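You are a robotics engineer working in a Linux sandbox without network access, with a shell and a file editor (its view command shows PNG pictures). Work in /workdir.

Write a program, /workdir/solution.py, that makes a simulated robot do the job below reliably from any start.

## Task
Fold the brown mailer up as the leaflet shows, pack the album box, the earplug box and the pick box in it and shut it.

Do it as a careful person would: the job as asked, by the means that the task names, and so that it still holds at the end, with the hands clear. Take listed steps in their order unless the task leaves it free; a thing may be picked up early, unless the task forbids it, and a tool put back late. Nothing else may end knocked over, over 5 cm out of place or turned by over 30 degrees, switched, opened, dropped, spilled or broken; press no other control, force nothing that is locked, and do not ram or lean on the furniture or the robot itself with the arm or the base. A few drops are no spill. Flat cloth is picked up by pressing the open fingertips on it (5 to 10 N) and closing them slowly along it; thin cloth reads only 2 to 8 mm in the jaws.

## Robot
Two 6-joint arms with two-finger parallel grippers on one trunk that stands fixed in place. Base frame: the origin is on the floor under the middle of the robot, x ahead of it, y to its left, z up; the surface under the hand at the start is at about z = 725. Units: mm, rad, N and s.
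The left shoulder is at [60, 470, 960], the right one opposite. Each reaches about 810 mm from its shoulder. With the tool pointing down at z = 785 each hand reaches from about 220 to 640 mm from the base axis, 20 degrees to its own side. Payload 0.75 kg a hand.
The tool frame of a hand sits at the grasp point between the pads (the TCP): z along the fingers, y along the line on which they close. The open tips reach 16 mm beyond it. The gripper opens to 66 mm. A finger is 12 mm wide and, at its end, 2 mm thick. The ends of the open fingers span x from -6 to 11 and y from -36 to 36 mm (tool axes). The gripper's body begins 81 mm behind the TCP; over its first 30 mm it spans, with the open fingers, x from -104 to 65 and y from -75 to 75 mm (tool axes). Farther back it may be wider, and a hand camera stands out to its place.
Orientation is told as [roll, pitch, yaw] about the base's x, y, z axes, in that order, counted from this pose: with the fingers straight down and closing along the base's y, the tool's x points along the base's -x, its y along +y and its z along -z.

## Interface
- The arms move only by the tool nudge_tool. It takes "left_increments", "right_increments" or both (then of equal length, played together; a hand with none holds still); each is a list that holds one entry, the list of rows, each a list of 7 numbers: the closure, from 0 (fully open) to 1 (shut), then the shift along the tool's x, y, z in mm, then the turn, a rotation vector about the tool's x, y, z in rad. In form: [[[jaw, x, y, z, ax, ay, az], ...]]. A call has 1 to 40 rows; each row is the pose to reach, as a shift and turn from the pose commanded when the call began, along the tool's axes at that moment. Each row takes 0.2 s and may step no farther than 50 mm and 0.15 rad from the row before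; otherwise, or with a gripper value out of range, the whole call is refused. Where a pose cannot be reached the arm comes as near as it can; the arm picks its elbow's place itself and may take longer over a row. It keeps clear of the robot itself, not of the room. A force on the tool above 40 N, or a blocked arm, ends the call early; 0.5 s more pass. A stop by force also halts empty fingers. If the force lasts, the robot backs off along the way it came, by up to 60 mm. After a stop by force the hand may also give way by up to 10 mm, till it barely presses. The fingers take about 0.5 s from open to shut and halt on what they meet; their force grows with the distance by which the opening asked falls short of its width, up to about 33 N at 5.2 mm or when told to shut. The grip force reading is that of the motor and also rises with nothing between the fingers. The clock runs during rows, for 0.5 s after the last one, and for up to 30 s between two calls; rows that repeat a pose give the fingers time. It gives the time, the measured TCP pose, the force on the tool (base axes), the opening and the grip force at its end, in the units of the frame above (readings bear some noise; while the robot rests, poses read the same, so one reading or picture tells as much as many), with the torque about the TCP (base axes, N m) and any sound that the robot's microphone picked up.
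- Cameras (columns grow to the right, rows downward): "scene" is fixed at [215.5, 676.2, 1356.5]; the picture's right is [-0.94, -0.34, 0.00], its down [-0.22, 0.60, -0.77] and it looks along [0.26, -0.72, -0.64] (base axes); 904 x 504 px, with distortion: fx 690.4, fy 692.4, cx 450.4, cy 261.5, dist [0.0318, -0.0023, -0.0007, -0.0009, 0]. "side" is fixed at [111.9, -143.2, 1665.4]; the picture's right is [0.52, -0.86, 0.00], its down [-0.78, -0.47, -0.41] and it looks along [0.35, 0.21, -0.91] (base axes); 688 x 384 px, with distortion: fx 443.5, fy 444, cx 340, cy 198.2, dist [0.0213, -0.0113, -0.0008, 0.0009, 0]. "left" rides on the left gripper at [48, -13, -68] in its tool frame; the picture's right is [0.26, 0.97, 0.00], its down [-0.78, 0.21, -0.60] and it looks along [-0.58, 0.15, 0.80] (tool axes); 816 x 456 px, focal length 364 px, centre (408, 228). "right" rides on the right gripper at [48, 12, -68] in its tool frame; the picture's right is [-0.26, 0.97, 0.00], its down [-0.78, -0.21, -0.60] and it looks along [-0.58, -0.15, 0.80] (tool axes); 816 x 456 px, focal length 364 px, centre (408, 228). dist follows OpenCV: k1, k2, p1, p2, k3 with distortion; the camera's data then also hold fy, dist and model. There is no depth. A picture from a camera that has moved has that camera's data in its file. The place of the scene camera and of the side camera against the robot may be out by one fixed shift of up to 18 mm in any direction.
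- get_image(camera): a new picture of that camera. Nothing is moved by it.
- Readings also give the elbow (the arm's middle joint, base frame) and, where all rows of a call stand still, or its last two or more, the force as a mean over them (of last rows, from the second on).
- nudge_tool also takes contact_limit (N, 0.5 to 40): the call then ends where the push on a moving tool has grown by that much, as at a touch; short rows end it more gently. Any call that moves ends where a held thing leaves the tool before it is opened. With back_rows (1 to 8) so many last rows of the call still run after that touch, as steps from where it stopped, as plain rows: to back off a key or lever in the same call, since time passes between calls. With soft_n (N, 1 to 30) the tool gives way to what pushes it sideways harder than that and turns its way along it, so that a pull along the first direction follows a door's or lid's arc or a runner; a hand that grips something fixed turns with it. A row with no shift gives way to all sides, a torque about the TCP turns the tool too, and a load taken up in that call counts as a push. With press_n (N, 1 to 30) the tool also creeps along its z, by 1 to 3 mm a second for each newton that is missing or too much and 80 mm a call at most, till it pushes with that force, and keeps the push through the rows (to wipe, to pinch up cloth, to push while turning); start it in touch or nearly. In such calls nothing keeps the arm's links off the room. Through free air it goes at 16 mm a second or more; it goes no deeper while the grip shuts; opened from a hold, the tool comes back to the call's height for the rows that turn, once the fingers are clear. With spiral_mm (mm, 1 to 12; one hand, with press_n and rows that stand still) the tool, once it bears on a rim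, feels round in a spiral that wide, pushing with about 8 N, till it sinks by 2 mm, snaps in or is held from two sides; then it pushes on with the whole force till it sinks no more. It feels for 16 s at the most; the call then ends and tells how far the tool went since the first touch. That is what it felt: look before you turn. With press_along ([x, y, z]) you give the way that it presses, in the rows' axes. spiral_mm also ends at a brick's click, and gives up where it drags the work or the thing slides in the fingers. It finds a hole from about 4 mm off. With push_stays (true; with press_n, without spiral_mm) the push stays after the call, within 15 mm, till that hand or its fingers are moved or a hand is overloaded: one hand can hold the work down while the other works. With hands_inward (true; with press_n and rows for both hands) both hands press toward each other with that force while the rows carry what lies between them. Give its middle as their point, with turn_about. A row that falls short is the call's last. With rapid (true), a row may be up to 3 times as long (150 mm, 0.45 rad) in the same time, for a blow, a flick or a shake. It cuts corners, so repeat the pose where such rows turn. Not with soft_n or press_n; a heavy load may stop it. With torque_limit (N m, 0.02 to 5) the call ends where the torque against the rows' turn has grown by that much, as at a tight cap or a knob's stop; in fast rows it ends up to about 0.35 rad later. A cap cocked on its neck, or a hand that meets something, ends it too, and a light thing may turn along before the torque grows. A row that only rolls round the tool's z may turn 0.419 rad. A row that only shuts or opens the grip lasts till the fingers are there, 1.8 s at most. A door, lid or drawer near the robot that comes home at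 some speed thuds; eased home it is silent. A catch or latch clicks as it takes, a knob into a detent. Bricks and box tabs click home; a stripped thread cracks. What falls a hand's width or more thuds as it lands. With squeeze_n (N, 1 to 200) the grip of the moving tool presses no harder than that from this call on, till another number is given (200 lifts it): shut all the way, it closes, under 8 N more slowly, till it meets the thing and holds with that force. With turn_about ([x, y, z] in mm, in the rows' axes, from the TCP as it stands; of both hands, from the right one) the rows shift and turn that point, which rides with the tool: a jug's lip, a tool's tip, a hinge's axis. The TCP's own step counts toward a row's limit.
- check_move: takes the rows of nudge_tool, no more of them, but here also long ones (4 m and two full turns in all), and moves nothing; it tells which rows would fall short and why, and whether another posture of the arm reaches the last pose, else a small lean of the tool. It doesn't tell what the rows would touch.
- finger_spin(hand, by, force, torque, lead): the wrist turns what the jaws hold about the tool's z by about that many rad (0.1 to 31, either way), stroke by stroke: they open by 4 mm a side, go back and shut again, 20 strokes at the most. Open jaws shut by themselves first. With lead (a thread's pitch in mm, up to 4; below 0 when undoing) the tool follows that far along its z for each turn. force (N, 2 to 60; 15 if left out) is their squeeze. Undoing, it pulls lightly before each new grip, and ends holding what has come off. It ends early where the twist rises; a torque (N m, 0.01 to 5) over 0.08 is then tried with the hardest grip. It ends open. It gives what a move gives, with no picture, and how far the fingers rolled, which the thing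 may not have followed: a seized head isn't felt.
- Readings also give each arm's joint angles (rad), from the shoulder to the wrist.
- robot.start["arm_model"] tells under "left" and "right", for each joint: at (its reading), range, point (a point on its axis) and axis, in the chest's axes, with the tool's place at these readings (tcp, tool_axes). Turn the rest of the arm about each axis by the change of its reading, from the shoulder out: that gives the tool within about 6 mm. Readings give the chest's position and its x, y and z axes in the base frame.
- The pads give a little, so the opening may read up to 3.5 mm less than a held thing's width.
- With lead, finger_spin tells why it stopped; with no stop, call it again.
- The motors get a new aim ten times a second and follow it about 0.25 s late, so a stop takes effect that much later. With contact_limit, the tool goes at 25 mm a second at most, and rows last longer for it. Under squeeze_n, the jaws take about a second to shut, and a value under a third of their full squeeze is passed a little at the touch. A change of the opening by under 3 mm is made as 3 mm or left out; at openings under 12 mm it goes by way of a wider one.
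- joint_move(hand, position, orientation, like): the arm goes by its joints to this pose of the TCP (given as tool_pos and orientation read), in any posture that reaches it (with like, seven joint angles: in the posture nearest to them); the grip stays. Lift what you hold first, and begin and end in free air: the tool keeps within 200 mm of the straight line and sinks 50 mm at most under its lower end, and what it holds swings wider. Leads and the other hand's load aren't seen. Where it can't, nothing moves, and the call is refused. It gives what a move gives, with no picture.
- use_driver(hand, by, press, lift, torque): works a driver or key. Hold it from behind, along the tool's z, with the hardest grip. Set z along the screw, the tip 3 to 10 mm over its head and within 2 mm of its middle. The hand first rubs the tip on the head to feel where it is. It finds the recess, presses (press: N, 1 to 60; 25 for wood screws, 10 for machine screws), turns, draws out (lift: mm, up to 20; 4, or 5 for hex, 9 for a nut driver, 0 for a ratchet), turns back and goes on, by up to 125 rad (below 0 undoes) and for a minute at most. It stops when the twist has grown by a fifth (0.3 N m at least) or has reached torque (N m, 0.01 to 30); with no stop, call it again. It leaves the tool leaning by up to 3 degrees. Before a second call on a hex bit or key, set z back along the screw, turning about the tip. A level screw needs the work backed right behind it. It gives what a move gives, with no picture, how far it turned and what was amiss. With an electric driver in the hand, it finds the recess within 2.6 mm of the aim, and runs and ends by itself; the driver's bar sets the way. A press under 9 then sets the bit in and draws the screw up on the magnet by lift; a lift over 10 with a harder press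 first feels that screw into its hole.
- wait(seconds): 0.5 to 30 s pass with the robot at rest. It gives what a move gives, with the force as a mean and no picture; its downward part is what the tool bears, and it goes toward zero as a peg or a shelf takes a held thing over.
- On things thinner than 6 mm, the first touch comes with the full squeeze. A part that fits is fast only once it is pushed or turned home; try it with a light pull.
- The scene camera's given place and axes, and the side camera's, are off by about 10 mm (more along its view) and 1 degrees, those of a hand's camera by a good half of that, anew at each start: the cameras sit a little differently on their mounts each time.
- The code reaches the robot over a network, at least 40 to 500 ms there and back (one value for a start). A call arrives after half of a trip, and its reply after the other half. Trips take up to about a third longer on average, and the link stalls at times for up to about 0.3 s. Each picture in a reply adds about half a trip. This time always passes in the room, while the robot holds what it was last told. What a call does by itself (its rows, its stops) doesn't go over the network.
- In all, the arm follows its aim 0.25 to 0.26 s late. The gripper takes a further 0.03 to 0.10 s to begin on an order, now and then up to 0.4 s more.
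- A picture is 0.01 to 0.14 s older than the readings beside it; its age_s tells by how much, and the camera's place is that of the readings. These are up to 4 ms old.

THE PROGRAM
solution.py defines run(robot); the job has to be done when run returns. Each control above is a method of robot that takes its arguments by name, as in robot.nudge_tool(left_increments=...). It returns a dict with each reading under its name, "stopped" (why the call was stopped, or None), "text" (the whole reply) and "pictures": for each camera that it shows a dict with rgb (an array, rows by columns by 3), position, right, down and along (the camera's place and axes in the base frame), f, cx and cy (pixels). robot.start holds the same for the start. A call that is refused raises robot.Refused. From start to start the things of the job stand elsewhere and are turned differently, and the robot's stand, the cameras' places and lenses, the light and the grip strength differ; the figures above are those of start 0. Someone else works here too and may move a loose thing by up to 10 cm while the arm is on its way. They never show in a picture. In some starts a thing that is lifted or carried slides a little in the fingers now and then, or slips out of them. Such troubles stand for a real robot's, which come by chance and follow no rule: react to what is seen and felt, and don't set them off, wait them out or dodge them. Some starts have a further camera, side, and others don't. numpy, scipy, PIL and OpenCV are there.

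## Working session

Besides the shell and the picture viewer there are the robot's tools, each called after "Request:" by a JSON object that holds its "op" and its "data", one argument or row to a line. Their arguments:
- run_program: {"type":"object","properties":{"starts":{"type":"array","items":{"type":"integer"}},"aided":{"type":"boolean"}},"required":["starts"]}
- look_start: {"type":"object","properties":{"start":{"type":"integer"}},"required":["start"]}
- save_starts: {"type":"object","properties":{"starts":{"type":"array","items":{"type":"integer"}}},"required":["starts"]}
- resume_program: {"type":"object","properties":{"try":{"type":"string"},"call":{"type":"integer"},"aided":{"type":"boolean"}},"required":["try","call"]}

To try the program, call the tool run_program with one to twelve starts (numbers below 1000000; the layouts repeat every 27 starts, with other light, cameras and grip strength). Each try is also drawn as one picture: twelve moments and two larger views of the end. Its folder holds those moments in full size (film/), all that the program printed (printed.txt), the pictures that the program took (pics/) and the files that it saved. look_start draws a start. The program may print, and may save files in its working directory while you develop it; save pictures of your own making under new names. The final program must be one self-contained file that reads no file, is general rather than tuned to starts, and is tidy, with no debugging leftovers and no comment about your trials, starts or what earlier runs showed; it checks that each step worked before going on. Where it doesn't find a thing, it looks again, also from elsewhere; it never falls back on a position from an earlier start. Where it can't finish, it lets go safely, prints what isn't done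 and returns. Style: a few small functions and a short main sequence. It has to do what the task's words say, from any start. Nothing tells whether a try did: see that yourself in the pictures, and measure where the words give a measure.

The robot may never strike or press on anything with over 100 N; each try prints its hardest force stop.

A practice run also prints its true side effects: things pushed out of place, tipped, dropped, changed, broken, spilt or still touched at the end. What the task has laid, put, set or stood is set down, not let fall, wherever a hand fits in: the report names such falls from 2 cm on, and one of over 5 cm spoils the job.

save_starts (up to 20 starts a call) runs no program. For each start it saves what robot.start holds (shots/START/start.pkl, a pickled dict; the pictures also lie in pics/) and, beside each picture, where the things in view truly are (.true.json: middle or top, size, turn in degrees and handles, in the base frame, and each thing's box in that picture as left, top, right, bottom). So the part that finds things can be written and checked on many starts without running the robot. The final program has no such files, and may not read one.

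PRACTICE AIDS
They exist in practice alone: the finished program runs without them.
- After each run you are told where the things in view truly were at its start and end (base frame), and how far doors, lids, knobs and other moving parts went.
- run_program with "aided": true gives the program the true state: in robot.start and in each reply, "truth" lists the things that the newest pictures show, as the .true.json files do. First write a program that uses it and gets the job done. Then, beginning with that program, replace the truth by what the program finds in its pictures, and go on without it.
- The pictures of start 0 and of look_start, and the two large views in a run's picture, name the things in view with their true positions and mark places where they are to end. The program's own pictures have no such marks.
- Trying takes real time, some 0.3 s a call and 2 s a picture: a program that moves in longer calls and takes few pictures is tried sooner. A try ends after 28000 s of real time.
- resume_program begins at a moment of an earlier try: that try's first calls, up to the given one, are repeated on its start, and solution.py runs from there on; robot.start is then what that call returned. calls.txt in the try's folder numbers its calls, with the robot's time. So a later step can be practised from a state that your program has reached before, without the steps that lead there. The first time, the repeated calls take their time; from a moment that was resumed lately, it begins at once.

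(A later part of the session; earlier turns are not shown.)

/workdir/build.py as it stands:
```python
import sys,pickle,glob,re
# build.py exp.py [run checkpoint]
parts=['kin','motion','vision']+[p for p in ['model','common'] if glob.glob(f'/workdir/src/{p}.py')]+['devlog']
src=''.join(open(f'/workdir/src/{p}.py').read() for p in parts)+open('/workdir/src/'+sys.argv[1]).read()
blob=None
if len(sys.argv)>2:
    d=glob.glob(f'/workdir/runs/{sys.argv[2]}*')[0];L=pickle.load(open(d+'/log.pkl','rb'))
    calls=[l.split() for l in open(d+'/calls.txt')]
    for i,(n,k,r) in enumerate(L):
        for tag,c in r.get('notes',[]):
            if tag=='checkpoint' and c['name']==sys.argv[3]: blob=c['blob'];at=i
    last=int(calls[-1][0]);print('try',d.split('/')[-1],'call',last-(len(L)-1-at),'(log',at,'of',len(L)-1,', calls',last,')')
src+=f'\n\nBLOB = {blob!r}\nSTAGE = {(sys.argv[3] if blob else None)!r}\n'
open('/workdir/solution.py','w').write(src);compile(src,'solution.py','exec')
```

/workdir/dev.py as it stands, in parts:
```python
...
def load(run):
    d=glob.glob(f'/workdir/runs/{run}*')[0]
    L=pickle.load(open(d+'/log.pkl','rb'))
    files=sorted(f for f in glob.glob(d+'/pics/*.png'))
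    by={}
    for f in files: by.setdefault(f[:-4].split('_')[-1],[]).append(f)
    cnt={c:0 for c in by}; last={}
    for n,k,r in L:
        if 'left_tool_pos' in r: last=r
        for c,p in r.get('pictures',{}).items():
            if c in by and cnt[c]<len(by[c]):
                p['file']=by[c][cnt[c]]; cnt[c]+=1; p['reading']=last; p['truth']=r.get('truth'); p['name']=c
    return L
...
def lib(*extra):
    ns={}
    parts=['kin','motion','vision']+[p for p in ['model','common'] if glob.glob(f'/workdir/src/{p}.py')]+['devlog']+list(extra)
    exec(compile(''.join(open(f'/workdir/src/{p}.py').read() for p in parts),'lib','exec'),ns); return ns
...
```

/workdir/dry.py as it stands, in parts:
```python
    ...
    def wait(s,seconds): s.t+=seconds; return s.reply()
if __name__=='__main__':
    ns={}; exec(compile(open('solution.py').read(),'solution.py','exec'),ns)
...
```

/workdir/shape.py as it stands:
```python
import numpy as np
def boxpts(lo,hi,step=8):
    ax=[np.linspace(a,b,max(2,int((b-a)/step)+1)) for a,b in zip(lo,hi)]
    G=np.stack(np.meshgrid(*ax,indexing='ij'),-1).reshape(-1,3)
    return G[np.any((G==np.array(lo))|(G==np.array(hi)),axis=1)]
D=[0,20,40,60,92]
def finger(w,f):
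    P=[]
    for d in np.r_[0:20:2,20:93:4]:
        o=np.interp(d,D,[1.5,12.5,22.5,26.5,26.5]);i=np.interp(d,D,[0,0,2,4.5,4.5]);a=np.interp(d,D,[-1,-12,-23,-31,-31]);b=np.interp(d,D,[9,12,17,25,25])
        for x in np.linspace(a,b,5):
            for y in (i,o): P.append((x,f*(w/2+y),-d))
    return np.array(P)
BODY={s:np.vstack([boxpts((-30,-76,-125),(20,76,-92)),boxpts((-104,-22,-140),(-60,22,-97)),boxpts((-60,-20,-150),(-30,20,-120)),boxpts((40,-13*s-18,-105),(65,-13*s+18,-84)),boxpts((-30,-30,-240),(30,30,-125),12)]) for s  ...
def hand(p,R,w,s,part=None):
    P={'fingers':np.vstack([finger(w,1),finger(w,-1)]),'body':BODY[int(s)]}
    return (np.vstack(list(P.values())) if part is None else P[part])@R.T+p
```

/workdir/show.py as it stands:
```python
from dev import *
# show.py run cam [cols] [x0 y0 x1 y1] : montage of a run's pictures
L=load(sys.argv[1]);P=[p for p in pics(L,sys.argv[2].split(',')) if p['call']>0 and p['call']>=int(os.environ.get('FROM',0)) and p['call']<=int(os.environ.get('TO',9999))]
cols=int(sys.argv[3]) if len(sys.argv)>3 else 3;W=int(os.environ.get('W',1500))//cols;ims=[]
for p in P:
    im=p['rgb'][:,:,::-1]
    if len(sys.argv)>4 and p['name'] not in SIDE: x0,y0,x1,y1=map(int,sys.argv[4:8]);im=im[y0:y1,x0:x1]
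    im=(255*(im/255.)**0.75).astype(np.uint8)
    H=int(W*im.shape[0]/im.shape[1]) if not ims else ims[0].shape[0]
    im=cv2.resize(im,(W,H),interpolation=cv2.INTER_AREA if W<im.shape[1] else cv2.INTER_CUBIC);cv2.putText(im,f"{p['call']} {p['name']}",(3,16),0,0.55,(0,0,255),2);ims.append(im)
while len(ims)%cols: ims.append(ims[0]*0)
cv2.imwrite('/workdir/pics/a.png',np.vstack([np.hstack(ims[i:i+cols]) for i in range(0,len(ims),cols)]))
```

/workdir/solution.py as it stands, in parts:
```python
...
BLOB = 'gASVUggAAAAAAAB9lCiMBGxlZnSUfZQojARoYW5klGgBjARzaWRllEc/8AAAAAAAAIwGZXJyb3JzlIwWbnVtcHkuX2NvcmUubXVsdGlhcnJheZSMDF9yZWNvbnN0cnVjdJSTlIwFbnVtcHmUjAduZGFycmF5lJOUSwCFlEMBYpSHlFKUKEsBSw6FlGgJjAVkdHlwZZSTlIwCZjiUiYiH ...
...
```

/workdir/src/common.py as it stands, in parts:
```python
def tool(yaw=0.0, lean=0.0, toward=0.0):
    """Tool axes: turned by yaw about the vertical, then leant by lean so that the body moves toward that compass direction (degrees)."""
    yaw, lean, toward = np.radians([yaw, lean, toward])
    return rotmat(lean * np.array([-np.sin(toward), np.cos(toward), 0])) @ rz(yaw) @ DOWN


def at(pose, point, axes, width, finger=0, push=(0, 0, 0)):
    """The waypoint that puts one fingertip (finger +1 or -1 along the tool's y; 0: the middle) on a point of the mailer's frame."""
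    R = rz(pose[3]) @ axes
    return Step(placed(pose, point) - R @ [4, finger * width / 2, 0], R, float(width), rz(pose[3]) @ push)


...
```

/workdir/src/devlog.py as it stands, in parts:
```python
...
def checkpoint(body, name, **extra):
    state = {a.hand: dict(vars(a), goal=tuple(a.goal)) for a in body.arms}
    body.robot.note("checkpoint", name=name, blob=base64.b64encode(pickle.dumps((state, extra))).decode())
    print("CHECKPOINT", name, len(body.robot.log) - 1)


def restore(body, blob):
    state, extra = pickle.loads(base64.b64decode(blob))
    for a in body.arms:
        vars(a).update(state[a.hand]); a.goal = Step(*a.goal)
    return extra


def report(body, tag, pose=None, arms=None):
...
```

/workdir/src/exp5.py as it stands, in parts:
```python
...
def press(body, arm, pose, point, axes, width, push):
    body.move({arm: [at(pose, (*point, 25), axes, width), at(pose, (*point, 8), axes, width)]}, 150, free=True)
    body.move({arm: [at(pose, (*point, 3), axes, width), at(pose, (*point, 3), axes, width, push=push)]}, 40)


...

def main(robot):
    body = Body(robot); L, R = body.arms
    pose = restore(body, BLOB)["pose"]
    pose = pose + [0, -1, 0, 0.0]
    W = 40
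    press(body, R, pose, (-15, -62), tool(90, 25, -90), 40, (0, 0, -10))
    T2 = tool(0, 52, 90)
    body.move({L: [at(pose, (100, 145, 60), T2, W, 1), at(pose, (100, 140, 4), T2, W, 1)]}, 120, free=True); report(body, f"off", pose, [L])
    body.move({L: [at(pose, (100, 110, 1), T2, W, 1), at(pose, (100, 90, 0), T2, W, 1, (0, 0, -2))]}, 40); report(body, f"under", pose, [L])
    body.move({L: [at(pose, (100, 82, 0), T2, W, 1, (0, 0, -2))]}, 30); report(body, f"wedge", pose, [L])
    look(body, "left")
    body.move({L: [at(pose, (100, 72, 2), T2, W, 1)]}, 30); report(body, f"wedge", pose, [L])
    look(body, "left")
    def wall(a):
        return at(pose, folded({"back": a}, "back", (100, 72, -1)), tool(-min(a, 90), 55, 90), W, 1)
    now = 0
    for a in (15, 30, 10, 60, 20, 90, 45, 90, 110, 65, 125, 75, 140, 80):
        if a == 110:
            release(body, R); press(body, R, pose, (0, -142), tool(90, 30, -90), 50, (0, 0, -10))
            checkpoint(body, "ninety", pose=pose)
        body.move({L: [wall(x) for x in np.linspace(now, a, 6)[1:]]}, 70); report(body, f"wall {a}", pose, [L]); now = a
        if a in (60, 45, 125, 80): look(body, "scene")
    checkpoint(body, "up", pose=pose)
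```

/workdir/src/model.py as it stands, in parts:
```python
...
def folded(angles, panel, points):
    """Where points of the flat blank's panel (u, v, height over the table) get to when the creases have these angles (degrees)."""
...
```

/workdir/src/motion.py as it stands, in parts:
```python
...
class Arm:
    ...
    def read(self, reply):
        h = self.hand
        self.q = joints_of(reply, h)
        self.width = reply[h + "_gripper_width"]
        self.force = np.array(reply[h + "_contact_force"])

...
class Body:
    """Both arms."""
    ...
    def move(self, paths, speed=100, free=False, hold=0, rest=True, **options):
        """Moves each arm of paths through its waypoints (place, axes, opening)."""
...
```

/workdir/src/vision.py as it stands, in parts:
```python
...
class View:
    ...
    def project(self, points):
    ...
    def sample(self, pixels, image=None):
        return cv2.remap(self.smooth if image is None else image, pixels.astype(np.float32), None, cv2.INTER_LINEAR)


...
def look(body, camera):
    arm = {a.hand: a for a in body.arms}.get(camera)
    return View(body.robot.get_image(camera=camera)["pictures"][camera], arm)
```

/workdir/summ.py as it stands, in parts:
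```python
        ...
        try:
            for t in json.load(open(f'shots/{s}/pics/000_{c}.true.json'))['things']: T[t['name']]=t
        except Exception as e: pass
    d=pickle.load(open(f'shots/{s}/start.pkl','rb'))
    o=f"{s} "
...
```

Request:
{"op": "resume_program", "data": {
  "try": "014_start21",
  "call": 68,
  "aided": true
}}

```text
start 21: the program ran to its end; ended at 233 s after 29 calls; force stops 0; side effects: mailer right side is still touched; picture: runs/015_start21/film.png
truly, at the start (base frame, mm): brown mailer middle [347.0, 9.0, 726.0], turned -91.0 degrees; album box middle [275.0, 307.0, 733.0], turned 87.0 degrees; brown mailer inside top [351.0, 9.0, 728.0], turned -91.0 degrees; earplug box middle [574.0, -264.0, 733.0], turned 62.0 degrees; pick box middle [545.0, 206.0, 733.0], turned 86.0 degrees; brown mailer right outer wall middle [345.0, -110.0, 726.0], turned to -0.0 degrees (shut 90.0, open 0.0); brown mailer right wall top middle [344.0, -149.0, 726.0], turned to -0.0 degrees (shut 90.0, open 0.0); brown mailer right front ear middle [262.0, -90.0, 726.0], turned to -0.0 degrees (shut 90.0, open 0.0); brown mailer right back ear middle [428.0, -94.0, 726.0], turned to 0.0 degrees (shut 90.0, open 0.0); brown mailer right inner wall middle [343.0, -187.0, 726.0], turned to -0.0 degrees (shut 90.0, open 0.0); brown mailer front wall middle [263.0, 11.0, 726.0], turned to 0.0 degrees (shut 90.0, open 0.0); brown mailer back wall middle [432.0, 7.0, 726.0], turned to -0.0 degrees (shut 90.0, open 0.0); brown mailer right lid wing middle [511.0, -93.0, 726.0], turned to 0.0 degrees (shut 90.0, open 0.0); brown mailer left inner wall middle [352.0, 205.0, 726.0], turned to -0.0 degrees (shut 90.0, open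 0.0); brown mailer lid middle [515.0, 5.0, 726.0], turned to -0.0 degrees (shut 90.0, open 0.0); brown mailer left wall top middle [351.0, 167.0, 726.0], turned to -0.0 degrees (shut 90.0, open 0.0)
truly, at the end (base frame, mm): brown mailer middle [351.0, 4.0, 726.0], turned -93.0 degrees; album box middle [275.0, 307.0, 733.0], turned 87.0 degrees; brown mailer inside top [355.0, 4.0, 728.0], turned -93.0 degrees; earplug box middle [574.0, -264.0, 733.0], turned 62.0 degrees; pick box middle [545.0, 206.0, 733.0], turned 86.0 degrees; brown mailer right wall top middle [342.0, -153.0, 726.0], turned to 0.9 degrees (shut 90.0, open 0.0); brown mailer right outer wall middle [344.0, -115.0, 726.0], turned to -0.1 degrees (shut 90.0, open 0.0); brown mailer right inner wall middle [340.0, -191.0, 727.0], turned to 0.0 degrees (shut 90.0, open 0.0); brown mailer left back ear middle [438.0, 96.0, 741.0], turned to 41.3 degrees (shut 90.0, open 0.0); brown mailer left outer wall middle [357.0, 123.0, 728.0], turned to 3.0 degrees (shut 90.0, open 0.0); brown mailer right back ear middle [428.0, -101.0, 727.0], turned to 0.3 degrees (shut 90.0, open 0.0); brown mailer right front ear middle [262.0, -93.0, 727.0], turned to 0.2 degrees (shut 90.0, open 0.0); brown mailer left wall top middle [359.0, 162.0, 731.0], turned to 1.4 degrees (shut 90.0, open 0.0); brown mailer back wall middle [435.0, 0.0, 727.0], turned to 0.7 degrees (shut 90.0, open 0.0); brown mailer left front ear middle [273.0, 110.0, 727.0], turned to -0.0 degrees (shut 90.0, open 0.0); brown mailer left inner wall middle [361.0, 200.0, 733.0], turned to -1.1 degrees (shut 90.0, open 0.0)
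truly, parts that move: brown mailer right outer wall turns from 90 (shut) to 0 (open) degrees: -0 at the start, -0.1 to 13 on the way, -0.1 at the end; brown mailer right wall top turns from 90 (shut) to 0 (open) degrees: -0 at the start, -0 to 0.9 on the way, 0.9 at the end; brown mailer right front ear turns from 90 (shut) to 0 (open) degrees: -0 at the start, -0 to 12 on the way, 0.2 at the end; brown mailer right back ear turns from 90 (shut) to 0 (open) degrees: 0 at the start, 0 to 11.1 on the way, 0.3 at the end; brown mailer right inner wall turns from 90 (shut) to 0 (open) degrees: -0 at the start, -0 to -0 on the way, 0 at the end; brown mailer front wall turns from 90 (shut) to 0 (open) degrees: 0 at the start, 0 to 0.3 on the way, 0.2 at the end; brown mailer back wall turns from 90 (shut) to 0 (open) degrees: -0 at the start, -0 to 10.8 on the way, 0.7 at the end; brown mailer right lid wing turns from 90 (shut) to 0 (open) degrees: 0 at the start, 0 to 0.1 on the way, 0.1 at the end
3 off: l(99,139,5.2) e(-1,-1,1) | M344,6,1 Lbe=23 Lin=-0 Lout=3 Ltop=2
4 under: l(106,97,1.7) e(7,8,1) | M344,6,1 Lbe=26 Lout=3 Ltop=2
5 wedge: l(107,89,2.4) e(7,8,2) | M344,6,1 Lbe=32 Lout=3
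7 wedge: l(108,83,1.4) e(8,11,-1) | M344,6,1 back=3 Lbe=35 Lout=3
9 wall 15: l(103,79,9.2) e(4,7,-3) | M344,6,1 t2 back=8 Lbe=27 Lout=4 Rbe=2 Rfe=2 Rout=3
10 wall 30: l(100,80,21.3) e(6,8,-4) | M344,5,1 t6 back=10 Lbe=30 Lout=4 Ltop=2 Rbe=5 Rfe=6 Rout=6
11 wall 10: l(100,77,5.3) e(0,5,-3) | M344,6,1 t2 back=6 Lbe=29 Lout=4 Rbe=1 Rfe=2 Rout=2
12 wall 60: l(86,83,40.3) e(10,10,-4) | M344,4,1 t13 back=11 Lbe=36 Lin=-0 Lout=3 Ltop=2 Rbe=11 Rfe=12 Rout=13
14 wall 20: l(96,76,14.1) e(-1,4,-3) | M349,4,-2 t5 back=5 Lbe=31 Lout=3 Ltop=2 Rbe=4 Rfe=4 Rout=5
15 wall 90: l(31,70,56.3) e(-0,0,1) | M351,4,-3 back=1 Lbe=41 Lin=-1 Lout=3 Ltop=1
16 wall 45: l(83,71,35.7) e(-3,-0,-0) | M351,4,-3 back=1 Lbe=41 Lout=3 Ltop=1
18 wall 90: l(32,70,57.2) e(0,0,2) | M351,4,-3 back=1 Lbe=41 Lout=3 Ltop=1
CHECKPOINT ninety 21
22 wall 110: l(14,70,54.5) e(0,1,1) | M351,4,-3 back=1 Lbe=41 Lin=-1 Lout=3 Ltop=1 Rtop=1
23 wall 65: l(70,72,46.8) e(-2,0,0) | M351,4,-3 back=1 Lbe=41 Lin=-1 Lout=3 Ltop=1 Rtop=1
24 wall 125: l(1,70,47.8) e(-1,0,-0) | M351,4,-3 Lbe=41 Lin=-1 Lout=3 Ltop=1 Rtop=1
26 wall 75: l(61,71,50.5) e(-3,-1,0) | M351,4,-3 back=1 Lbe=41 Lin=-1 Lout=3 Ltop=1 Rtop=1
27 wall 140: l(-10,71,39.2) e(-2,1,-0) | M351,4,-3 Lbe=41 Lin=-1 Lout=3 Ltop=1 Rtop=1
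28 wall 80: l(57,72,51.2) e(-2,-0,0) | M351,4,-3 back=1 Lbe=41 Lin=-1 Lout=3 Ltop=1 Rtop=1
CHECKPOINT up 29
```

```bash
cd /workdir && python3 - <<'E'
import cv2,numpy as np
rows=[]
for s in (5,22,1):
    ims=[cv2.resize(cv2.imread(f'shots/{s}/pics/000_{c}.png'),(640,358),interpolation=cv2.INTER_AREA) for c in ('scene','side')]
    rows.append(np.hstack(ims))
im=np.vstack(rows); cv2.imwrite('pics/a.png',(255*(im/255.)**0.7).astype(np.uint8))
E
```

```text
(no output)
```

View /workdir/pics/a.png

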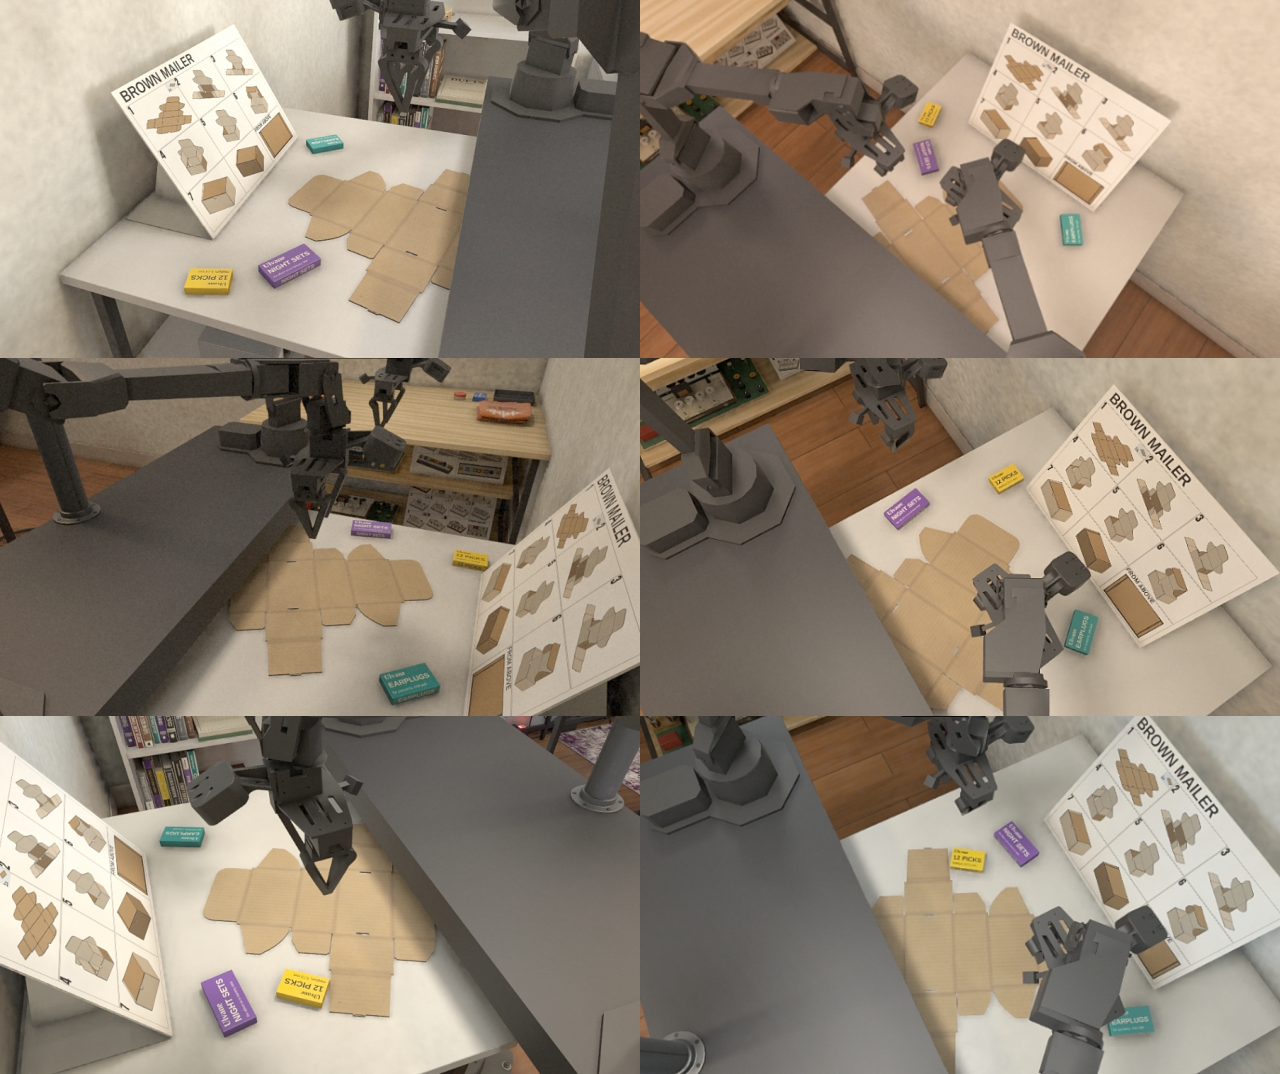

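```bash
cd /workdir && cat > rect.py <<'E'
from dev import *
ns=lib()
def tr(s):
    T={}
    for c in ['scene','side','left','right']:
        try:
            for t in json.load(open(f'shots/{s}/pics/000_{c}.true.json'))['things']: T[t['name']]=t
        except Exception: pass
    return T
def mpose(s):
    m=tr(s)['brown mailer']; return np.array([*m['centre'][:2],725,np.radians(m['yaw']+90)])
if __name__=='__main__':
    ims=[]
    for s in range(27):
        st=pickle.load(open(f'shots/{s}/start.pkl','rb')); pose=mpose(s)
        v=ns['View'](st['pictures']['scene'])
        U,V=np.meshgrid(np.arange(480,-200,-4.),np.arange(480,-480,-4.),indexing='ij')
        P=ns['placed'](pose,np.stack([U,V,0*U],-1))
        im=v.sample(v.project(P),v.rgb)[:,:,::-1]; im=(255*(im/255.)**0.7).astype(np.uint8).copy()
        for u in (300,350,400): cv2.line(im,(0,(480-u)//4),(20,(480-u)//4),(0,0,255),1); cv2.line(im,(110,(480-u)//4),(130,(480-u)//4),(0,0,255),1)
        im[abs(P[...,0]-180)<2]=(255,0,0)
        cv2.putText(im,str(s),(200,14),0,0.5,(0,0,255),2); ims.append(im)
    ims+=[ims[0]*0]*3
    cv2.imwrite('pics/a.png',np.vstack([np.hstack(ims[i:i+6]) for i in range(0,30,6)]))
E
python3 rect.py
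```

```text
(no output)
```

View /workdir/pics/a.png

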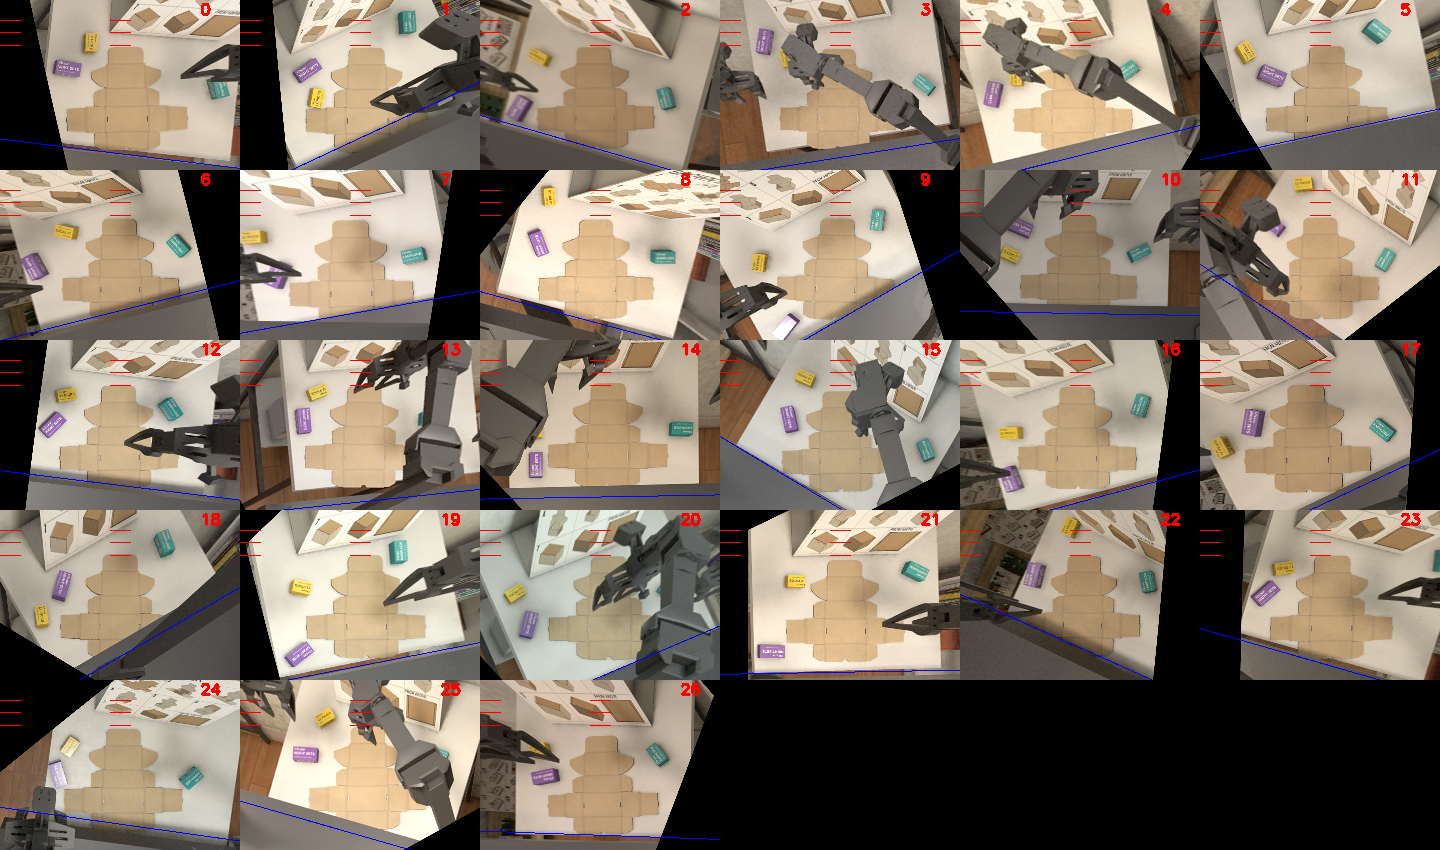

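```bash
cd /workdir && cat > rect2.py <<'E'
from rect import *
ims=[]
for s in range(27):
    st=pickle.load(open(f'shots/{s}/start.pkl','rb'))
    X,Y=np.meshgrid(np.arange(800,100,-4.4),np.arange(540,-540,-4.5),indexing='ij')
    P=np.stack([X,Y,725+0*X],-1); L=[]
    for c in ('scene','side'):
        v=ns['View'](st['pictures'][c]); im=v.sample(v.project(P),v.rgb).astype(float); L.append(im/np.percentile(im.mean(2),90))
    im=np.where((L[0].mean(2)<0.45)[...,None]&(L[1].mean(2)>L[0].mean(2))[...,None],L[1],L[0])
    im=(255*np.clip(im*0.9,0,1)**0.8).astype(np.uint8)[:,:,::-1].copy()
    for x in (180,575): im[abs(X-x)<2.2]=(255,0,0)
    for y in (-300,300): im[(abs(Y-y)<2.3)&(X<575)&(X>180)]=(0,160,0)
    cv2.putText(im,str(s),(210,14),0,0.5,(0,0,255),2); ims.append(im)
ims+=[ims[0]*0]*3
cv2.imwrite('pics/a.png',np.vstack([np.hstack(ims[i:i+6]) for i in range(0,30,6)]))
E
python3 rect2.py
```

```text
(no output)
```

View /workdir/pics/a.png

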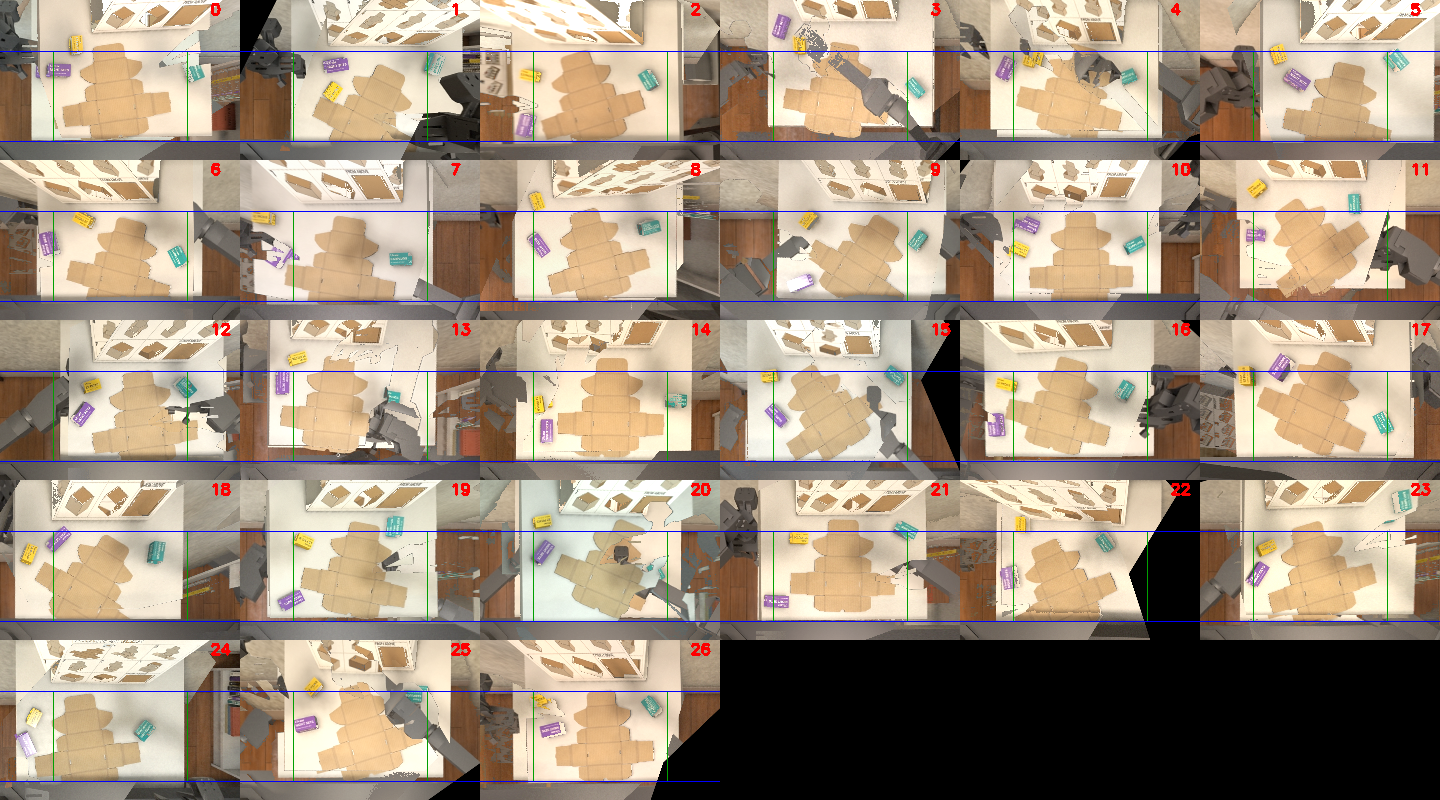

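```bash
cd /workdir && python3 - <<'E'
s=open('src/exp4.py').read()
head=s[:s.index("def main")]
open('src/exp5.py','w').write(head+'''def main(robot):
    body = Body(robot); L, R = body.arms
    pose = restore(body, BLOB)["pose"]
    pose = pose + [-1, 0, 0, 0.0]
    W = 40
    press(body, R, pose, (-15, -25), tool(90, 30, -90), 46, (0, 1, -16))
    T2 = tool(0, 52, 90); U = 104
    body.move({L: [at(pose, (U, 145, 60), T2, W, 1), at(pose, (U, 140, 4), T2, W, 1)]}, 120, free=True)
    body.move({L: [at(pose, (U, 110, 2), T2, W, 1), at(pose, (U, 90, 1.5), T2, W, 1, (0, -1, -1)), at(pose, (U, 78, 1.5), T2, W, 1, (0, -4, -1))]}, 40, rest=False); report(body, f"under", pose, [L])
    def wall(a):
        return at(pose, folded({"back": a}, "back", (U, 76, 0)), tool(-min(a, 90), 55, 90), W, 1, (0, -3 * (a < 25), 0))
    now = 0
    for a in (12, 30, 60, 15, 90, 45, 110, 60, 125, 70, 140, 75):
        body.move({L: [wall(x) for x in np.linspace(now, a, 6)[1:]]}, 60); report(body, f"wall {a}", pose, [L]); now = a
        if a in (90, 45, 125, 75): look(body, "scene")
        if a == 45: checkpoint(body, "ninety", pose=pose)
    checkpoint(body, "up", pose=pose)
''')
E
python3 build.py exp5.py 014 lifted; python3 dry.py | tail -3 | cut -c1-150
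```

```text
try 014_start21 call 68 (log 40 of 40 , calls 68 )

time 66 calls 16
!! left body-table 5:12
```

Request:
{"op": "resume_program", "data": {
  "try": "014_start21",
  "call": 68,
  "aided": true
}}

```text
start 21: the program ran to its end; ended at 223 s after 20 calls; force stops 0; side effects: mailer is still touched; picture: runs/016_start21/film.png
truly, at the start (base frame, mm): brown mailer middle [347.0, 9.0, 726.0], turned -91.0 degrees; album box middle [275.0, 307.0, 733.0], turned 87.0 degrees; brown mailer inside top [351.0, 9.0, 728.0], turned -91.0 degrees; earplug box middle [574.0, -264.0, 733.0], turned 62.0 degrees; pick box middle [545.0, 206.0, 733.0], turned 86.0 degrees; brown mailer right outer wall middle [345.0, -110.0, 726.0], turned to -0.0 degrees (shut 90.0, open 0.0); brown mailer right wall top middle [344.0, -149.0, 726.0], turned to -0.0 degrees (shut 90.0, open 0.0); brown mailer right front ear middle [262.0, -90.0, 726.0], turned to -0.0 degrees (shut 90.0, open 0.0); brown mailer right back ear middle [428.0, -94.0, 726.0], turned to 0.0 degrees (shut 90.0, open 0.0); brown mailer right inner wall middle [343.0, -187.0, 726.0], turned to -0.0 degrees (shut 90.0, open 0.0); brown mailer front wall middle [263.0, 11.0, 726.0], turned to 0.0 degrees (shut 90.0, open 0.0); brown mailer back wall middle [432.0, 7.0, 726.0], turned to -0.0 degrees (shut 90.0, open 0.0); brown mailer right lid wing middle [511.0, -93.0, 726.0], turned to 0.0 degrees (shut 90.0, open 0.0); brown mailer left inner wall middle [352.0, 205.0, 726.0], turned to -0.0 degrees (shut 90.0, open 0.0); brown mailer lid middle [515.0, 5.0, 726.0], turned to -0.0 degrees (shut 90.0, open 0.0); brown mailer left wall top middle [351.0, 167.0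, 726.0], turned to -0.0 degrees (shut 90.0, open 0.0)
truly, at the end (base frame, mm): brown mailer middle [346.0, 6.0, 726.0], turned -90.0 degrees; album box middle [275.0, 307.0, 733.0], turned 87.0 degrees; brown mailer inside top [350.0, 6.0, 728.0], turned -90.0 degrees; earplug box middle [574.0, -264.0, 733.0], turned 62.0 degrees; pick box middle [545.0, 206.0, 733.0], turned 86.0 degrees; brown mailer left back ear middle [412.0, 102.0, 759.0], turned to 43.0 degrees (shut 90.0, open 0.0); brown mailer front wall middle [262.0, 6.0, 727.0], turned to 0.3 degrees (shut 90.0, open 0.0); brown mailer left outer wall middle [346.0, 125.0, 729.0], turned to 3.3 degrees (shut 90.0, open 0.0); brown mailer right outer wall middle [346.0, -113.0, 727.0], turned to 0.7 degrees (shut 90.0, open 0.0); brown mailer back wall middle [423.0, 6.0, 748.0], turned to 38.0 degrees (shut 90.0, open 0.0); brown mailer right front ear middle [263.0, -95.0, 727.0], turned to 1.4 degrees (shut 90.0, open 0.0); brown mailer left lid wing middle [487.0, 104.0, 798.0], turned to 0.5 degrees (shut 90.0, open 0.0); brown mailer left wall top middle [346.0, 164.0, 731.0], turned to 1.8 degrees (shut 90.0, open 0.0); brown mailer right back ear middle [421.0, -95.0, 747.0], turned to 0.2 degrees (shut 90.0, open 0.0); brown mailer right wall top middle [346.0, -151.0, 727.0], turned to -0.0 degrees (shut 90.0, open 0.0); brown mailer lid middle [488.0, 6.0, 799.0], turned to -0.8 degrees (shut 90.0, open 0.0)
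truly, parts that move: brown mailer right outer wall turns from 90 (shut) to 0 (open) degrees: -0 at the start, -0 to 2.6 on the way, 0.7 at the end; brown mailer right wall top turns from 90 (shut) to 0 (open) degrees: -0 at the start, -0 to -0 on the way, -0 at the end; brown mailer right front ear turns from 90 (shut) to 0 (open) degrees: -0 at the start, -0 to 1.9 on the way, 1.4 at the end; brown mailer right back ear turns from 90 (shut) to 0 (open) degrees: 0 at the start, 0 to 0.2 on the way, 0.2 at the end; brown mailer right inner wall turns from 90 (shut) to 0 (open) degrees: -0 at the start, -0 to -0 on the way, -0 at the end; brown mailer front wall turns from 90 (shut) to 0 (open) degrees: 0 at the start, 0 to 0.3 on the way, 0.3 at the end; brown mailer back wall turns from 90 (shut) to 0 (open) degrees: -0 at the start, -0 to 82.3 on the way, 38 at the end; brown mailer right lid wing turns from 90 (shut) to 0 (open) degrees: 0 at the start, 0 to 0 on the way, 0 at the end
4 under: l(105,81,1.9) e(1,4,0) | M344,7,1 back=5 Lbe=35 Lout=3 Ltop=2
5 wall 12: l(104,78,7.5) e(1,2,-4) | M344,7,1 back=13 Lbe=29 Lout=3 Ltop=2
6 wall 30: l(98,81,22.3) e(1,5,-6) | M344,7,1 back=28 Lbe=29 Lout=3 Ltop=2
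7 wall 60: l(81,87,37.6) e(4,10,-11) | M345,7,1 back=51 Lbe=28 Lwing=-1 Lout=3 Ltop=2 lid=-1
8 wall 15: l(98,72,15.9) e(-5,-3,1) | M345,7,1 back=27 Lbe=27 Lwing=-0 Lout=3 Ltop=2
9 wall 90: l(41,88,51.3) e(11,14,-8) | M345,7,1 t2 back=77 Lbe=31 Lin=-0 Lwing=-8 Lout=3 Ltop=2 Rfe=2 Rout=3
11 wall 45: l(90,79,38.4) e(2,4,-1) | M347,6,-1 back=50 Lbe=25 Lwing=-1 Lout=3 Ltop=2 Rfe=1 Rout=1
CHECKPOINT ninety 12
13 wall 110: l(31,90,54.2) e(20,16,-3) | M344,8,2 t2 back=82 Lbe=44 Lin=-0 Lwing=-8 Lout=3 Ltop=2 Rfe=2 Rout=2
14 wall 60: l(79,84,44.4) e(2,8,-4) | M348,6,-1 back=62 Lbe=26 Lwing=-4 Lout=3 Ltop=2 Rfe=1 Rout=1
15 wall 125: l(-5,74,47.7) e(-4,1,-3) | M346,6,0 back=38 Lbe=43 Lin=-0 Lout=3 Ltop=2 Rfe=1 Rout=1
17 wall 70: l(67,75,54.2) e(-2,-0,2) | M346,6,0 back=38 Lbe=43 Lwing=0 Lout=3 Ltop=2 lid=-1 Rfe=1 Rout=1
18 wall 140: l(-15,73,42.3) e(-2,-0,1) | M346,6,0 back=38 Lbe=43 Lin=-0 Lout=3 Ltop=2 Rfe=1 Rout=1
19 wall 75: l(61,75,55.4) e(-3,-1,1) | M346,6,0 back=38 Lbe=43 Lwing=0 Lout=3 Ltop=2 lid=-1 Rfe=1 Rout=1
CHECKPOINT up 20
```

```bash
cd /workdir && W=1500 python3 show.py 016 scene 2 220 30 680 400
```

```text
(no output)
```

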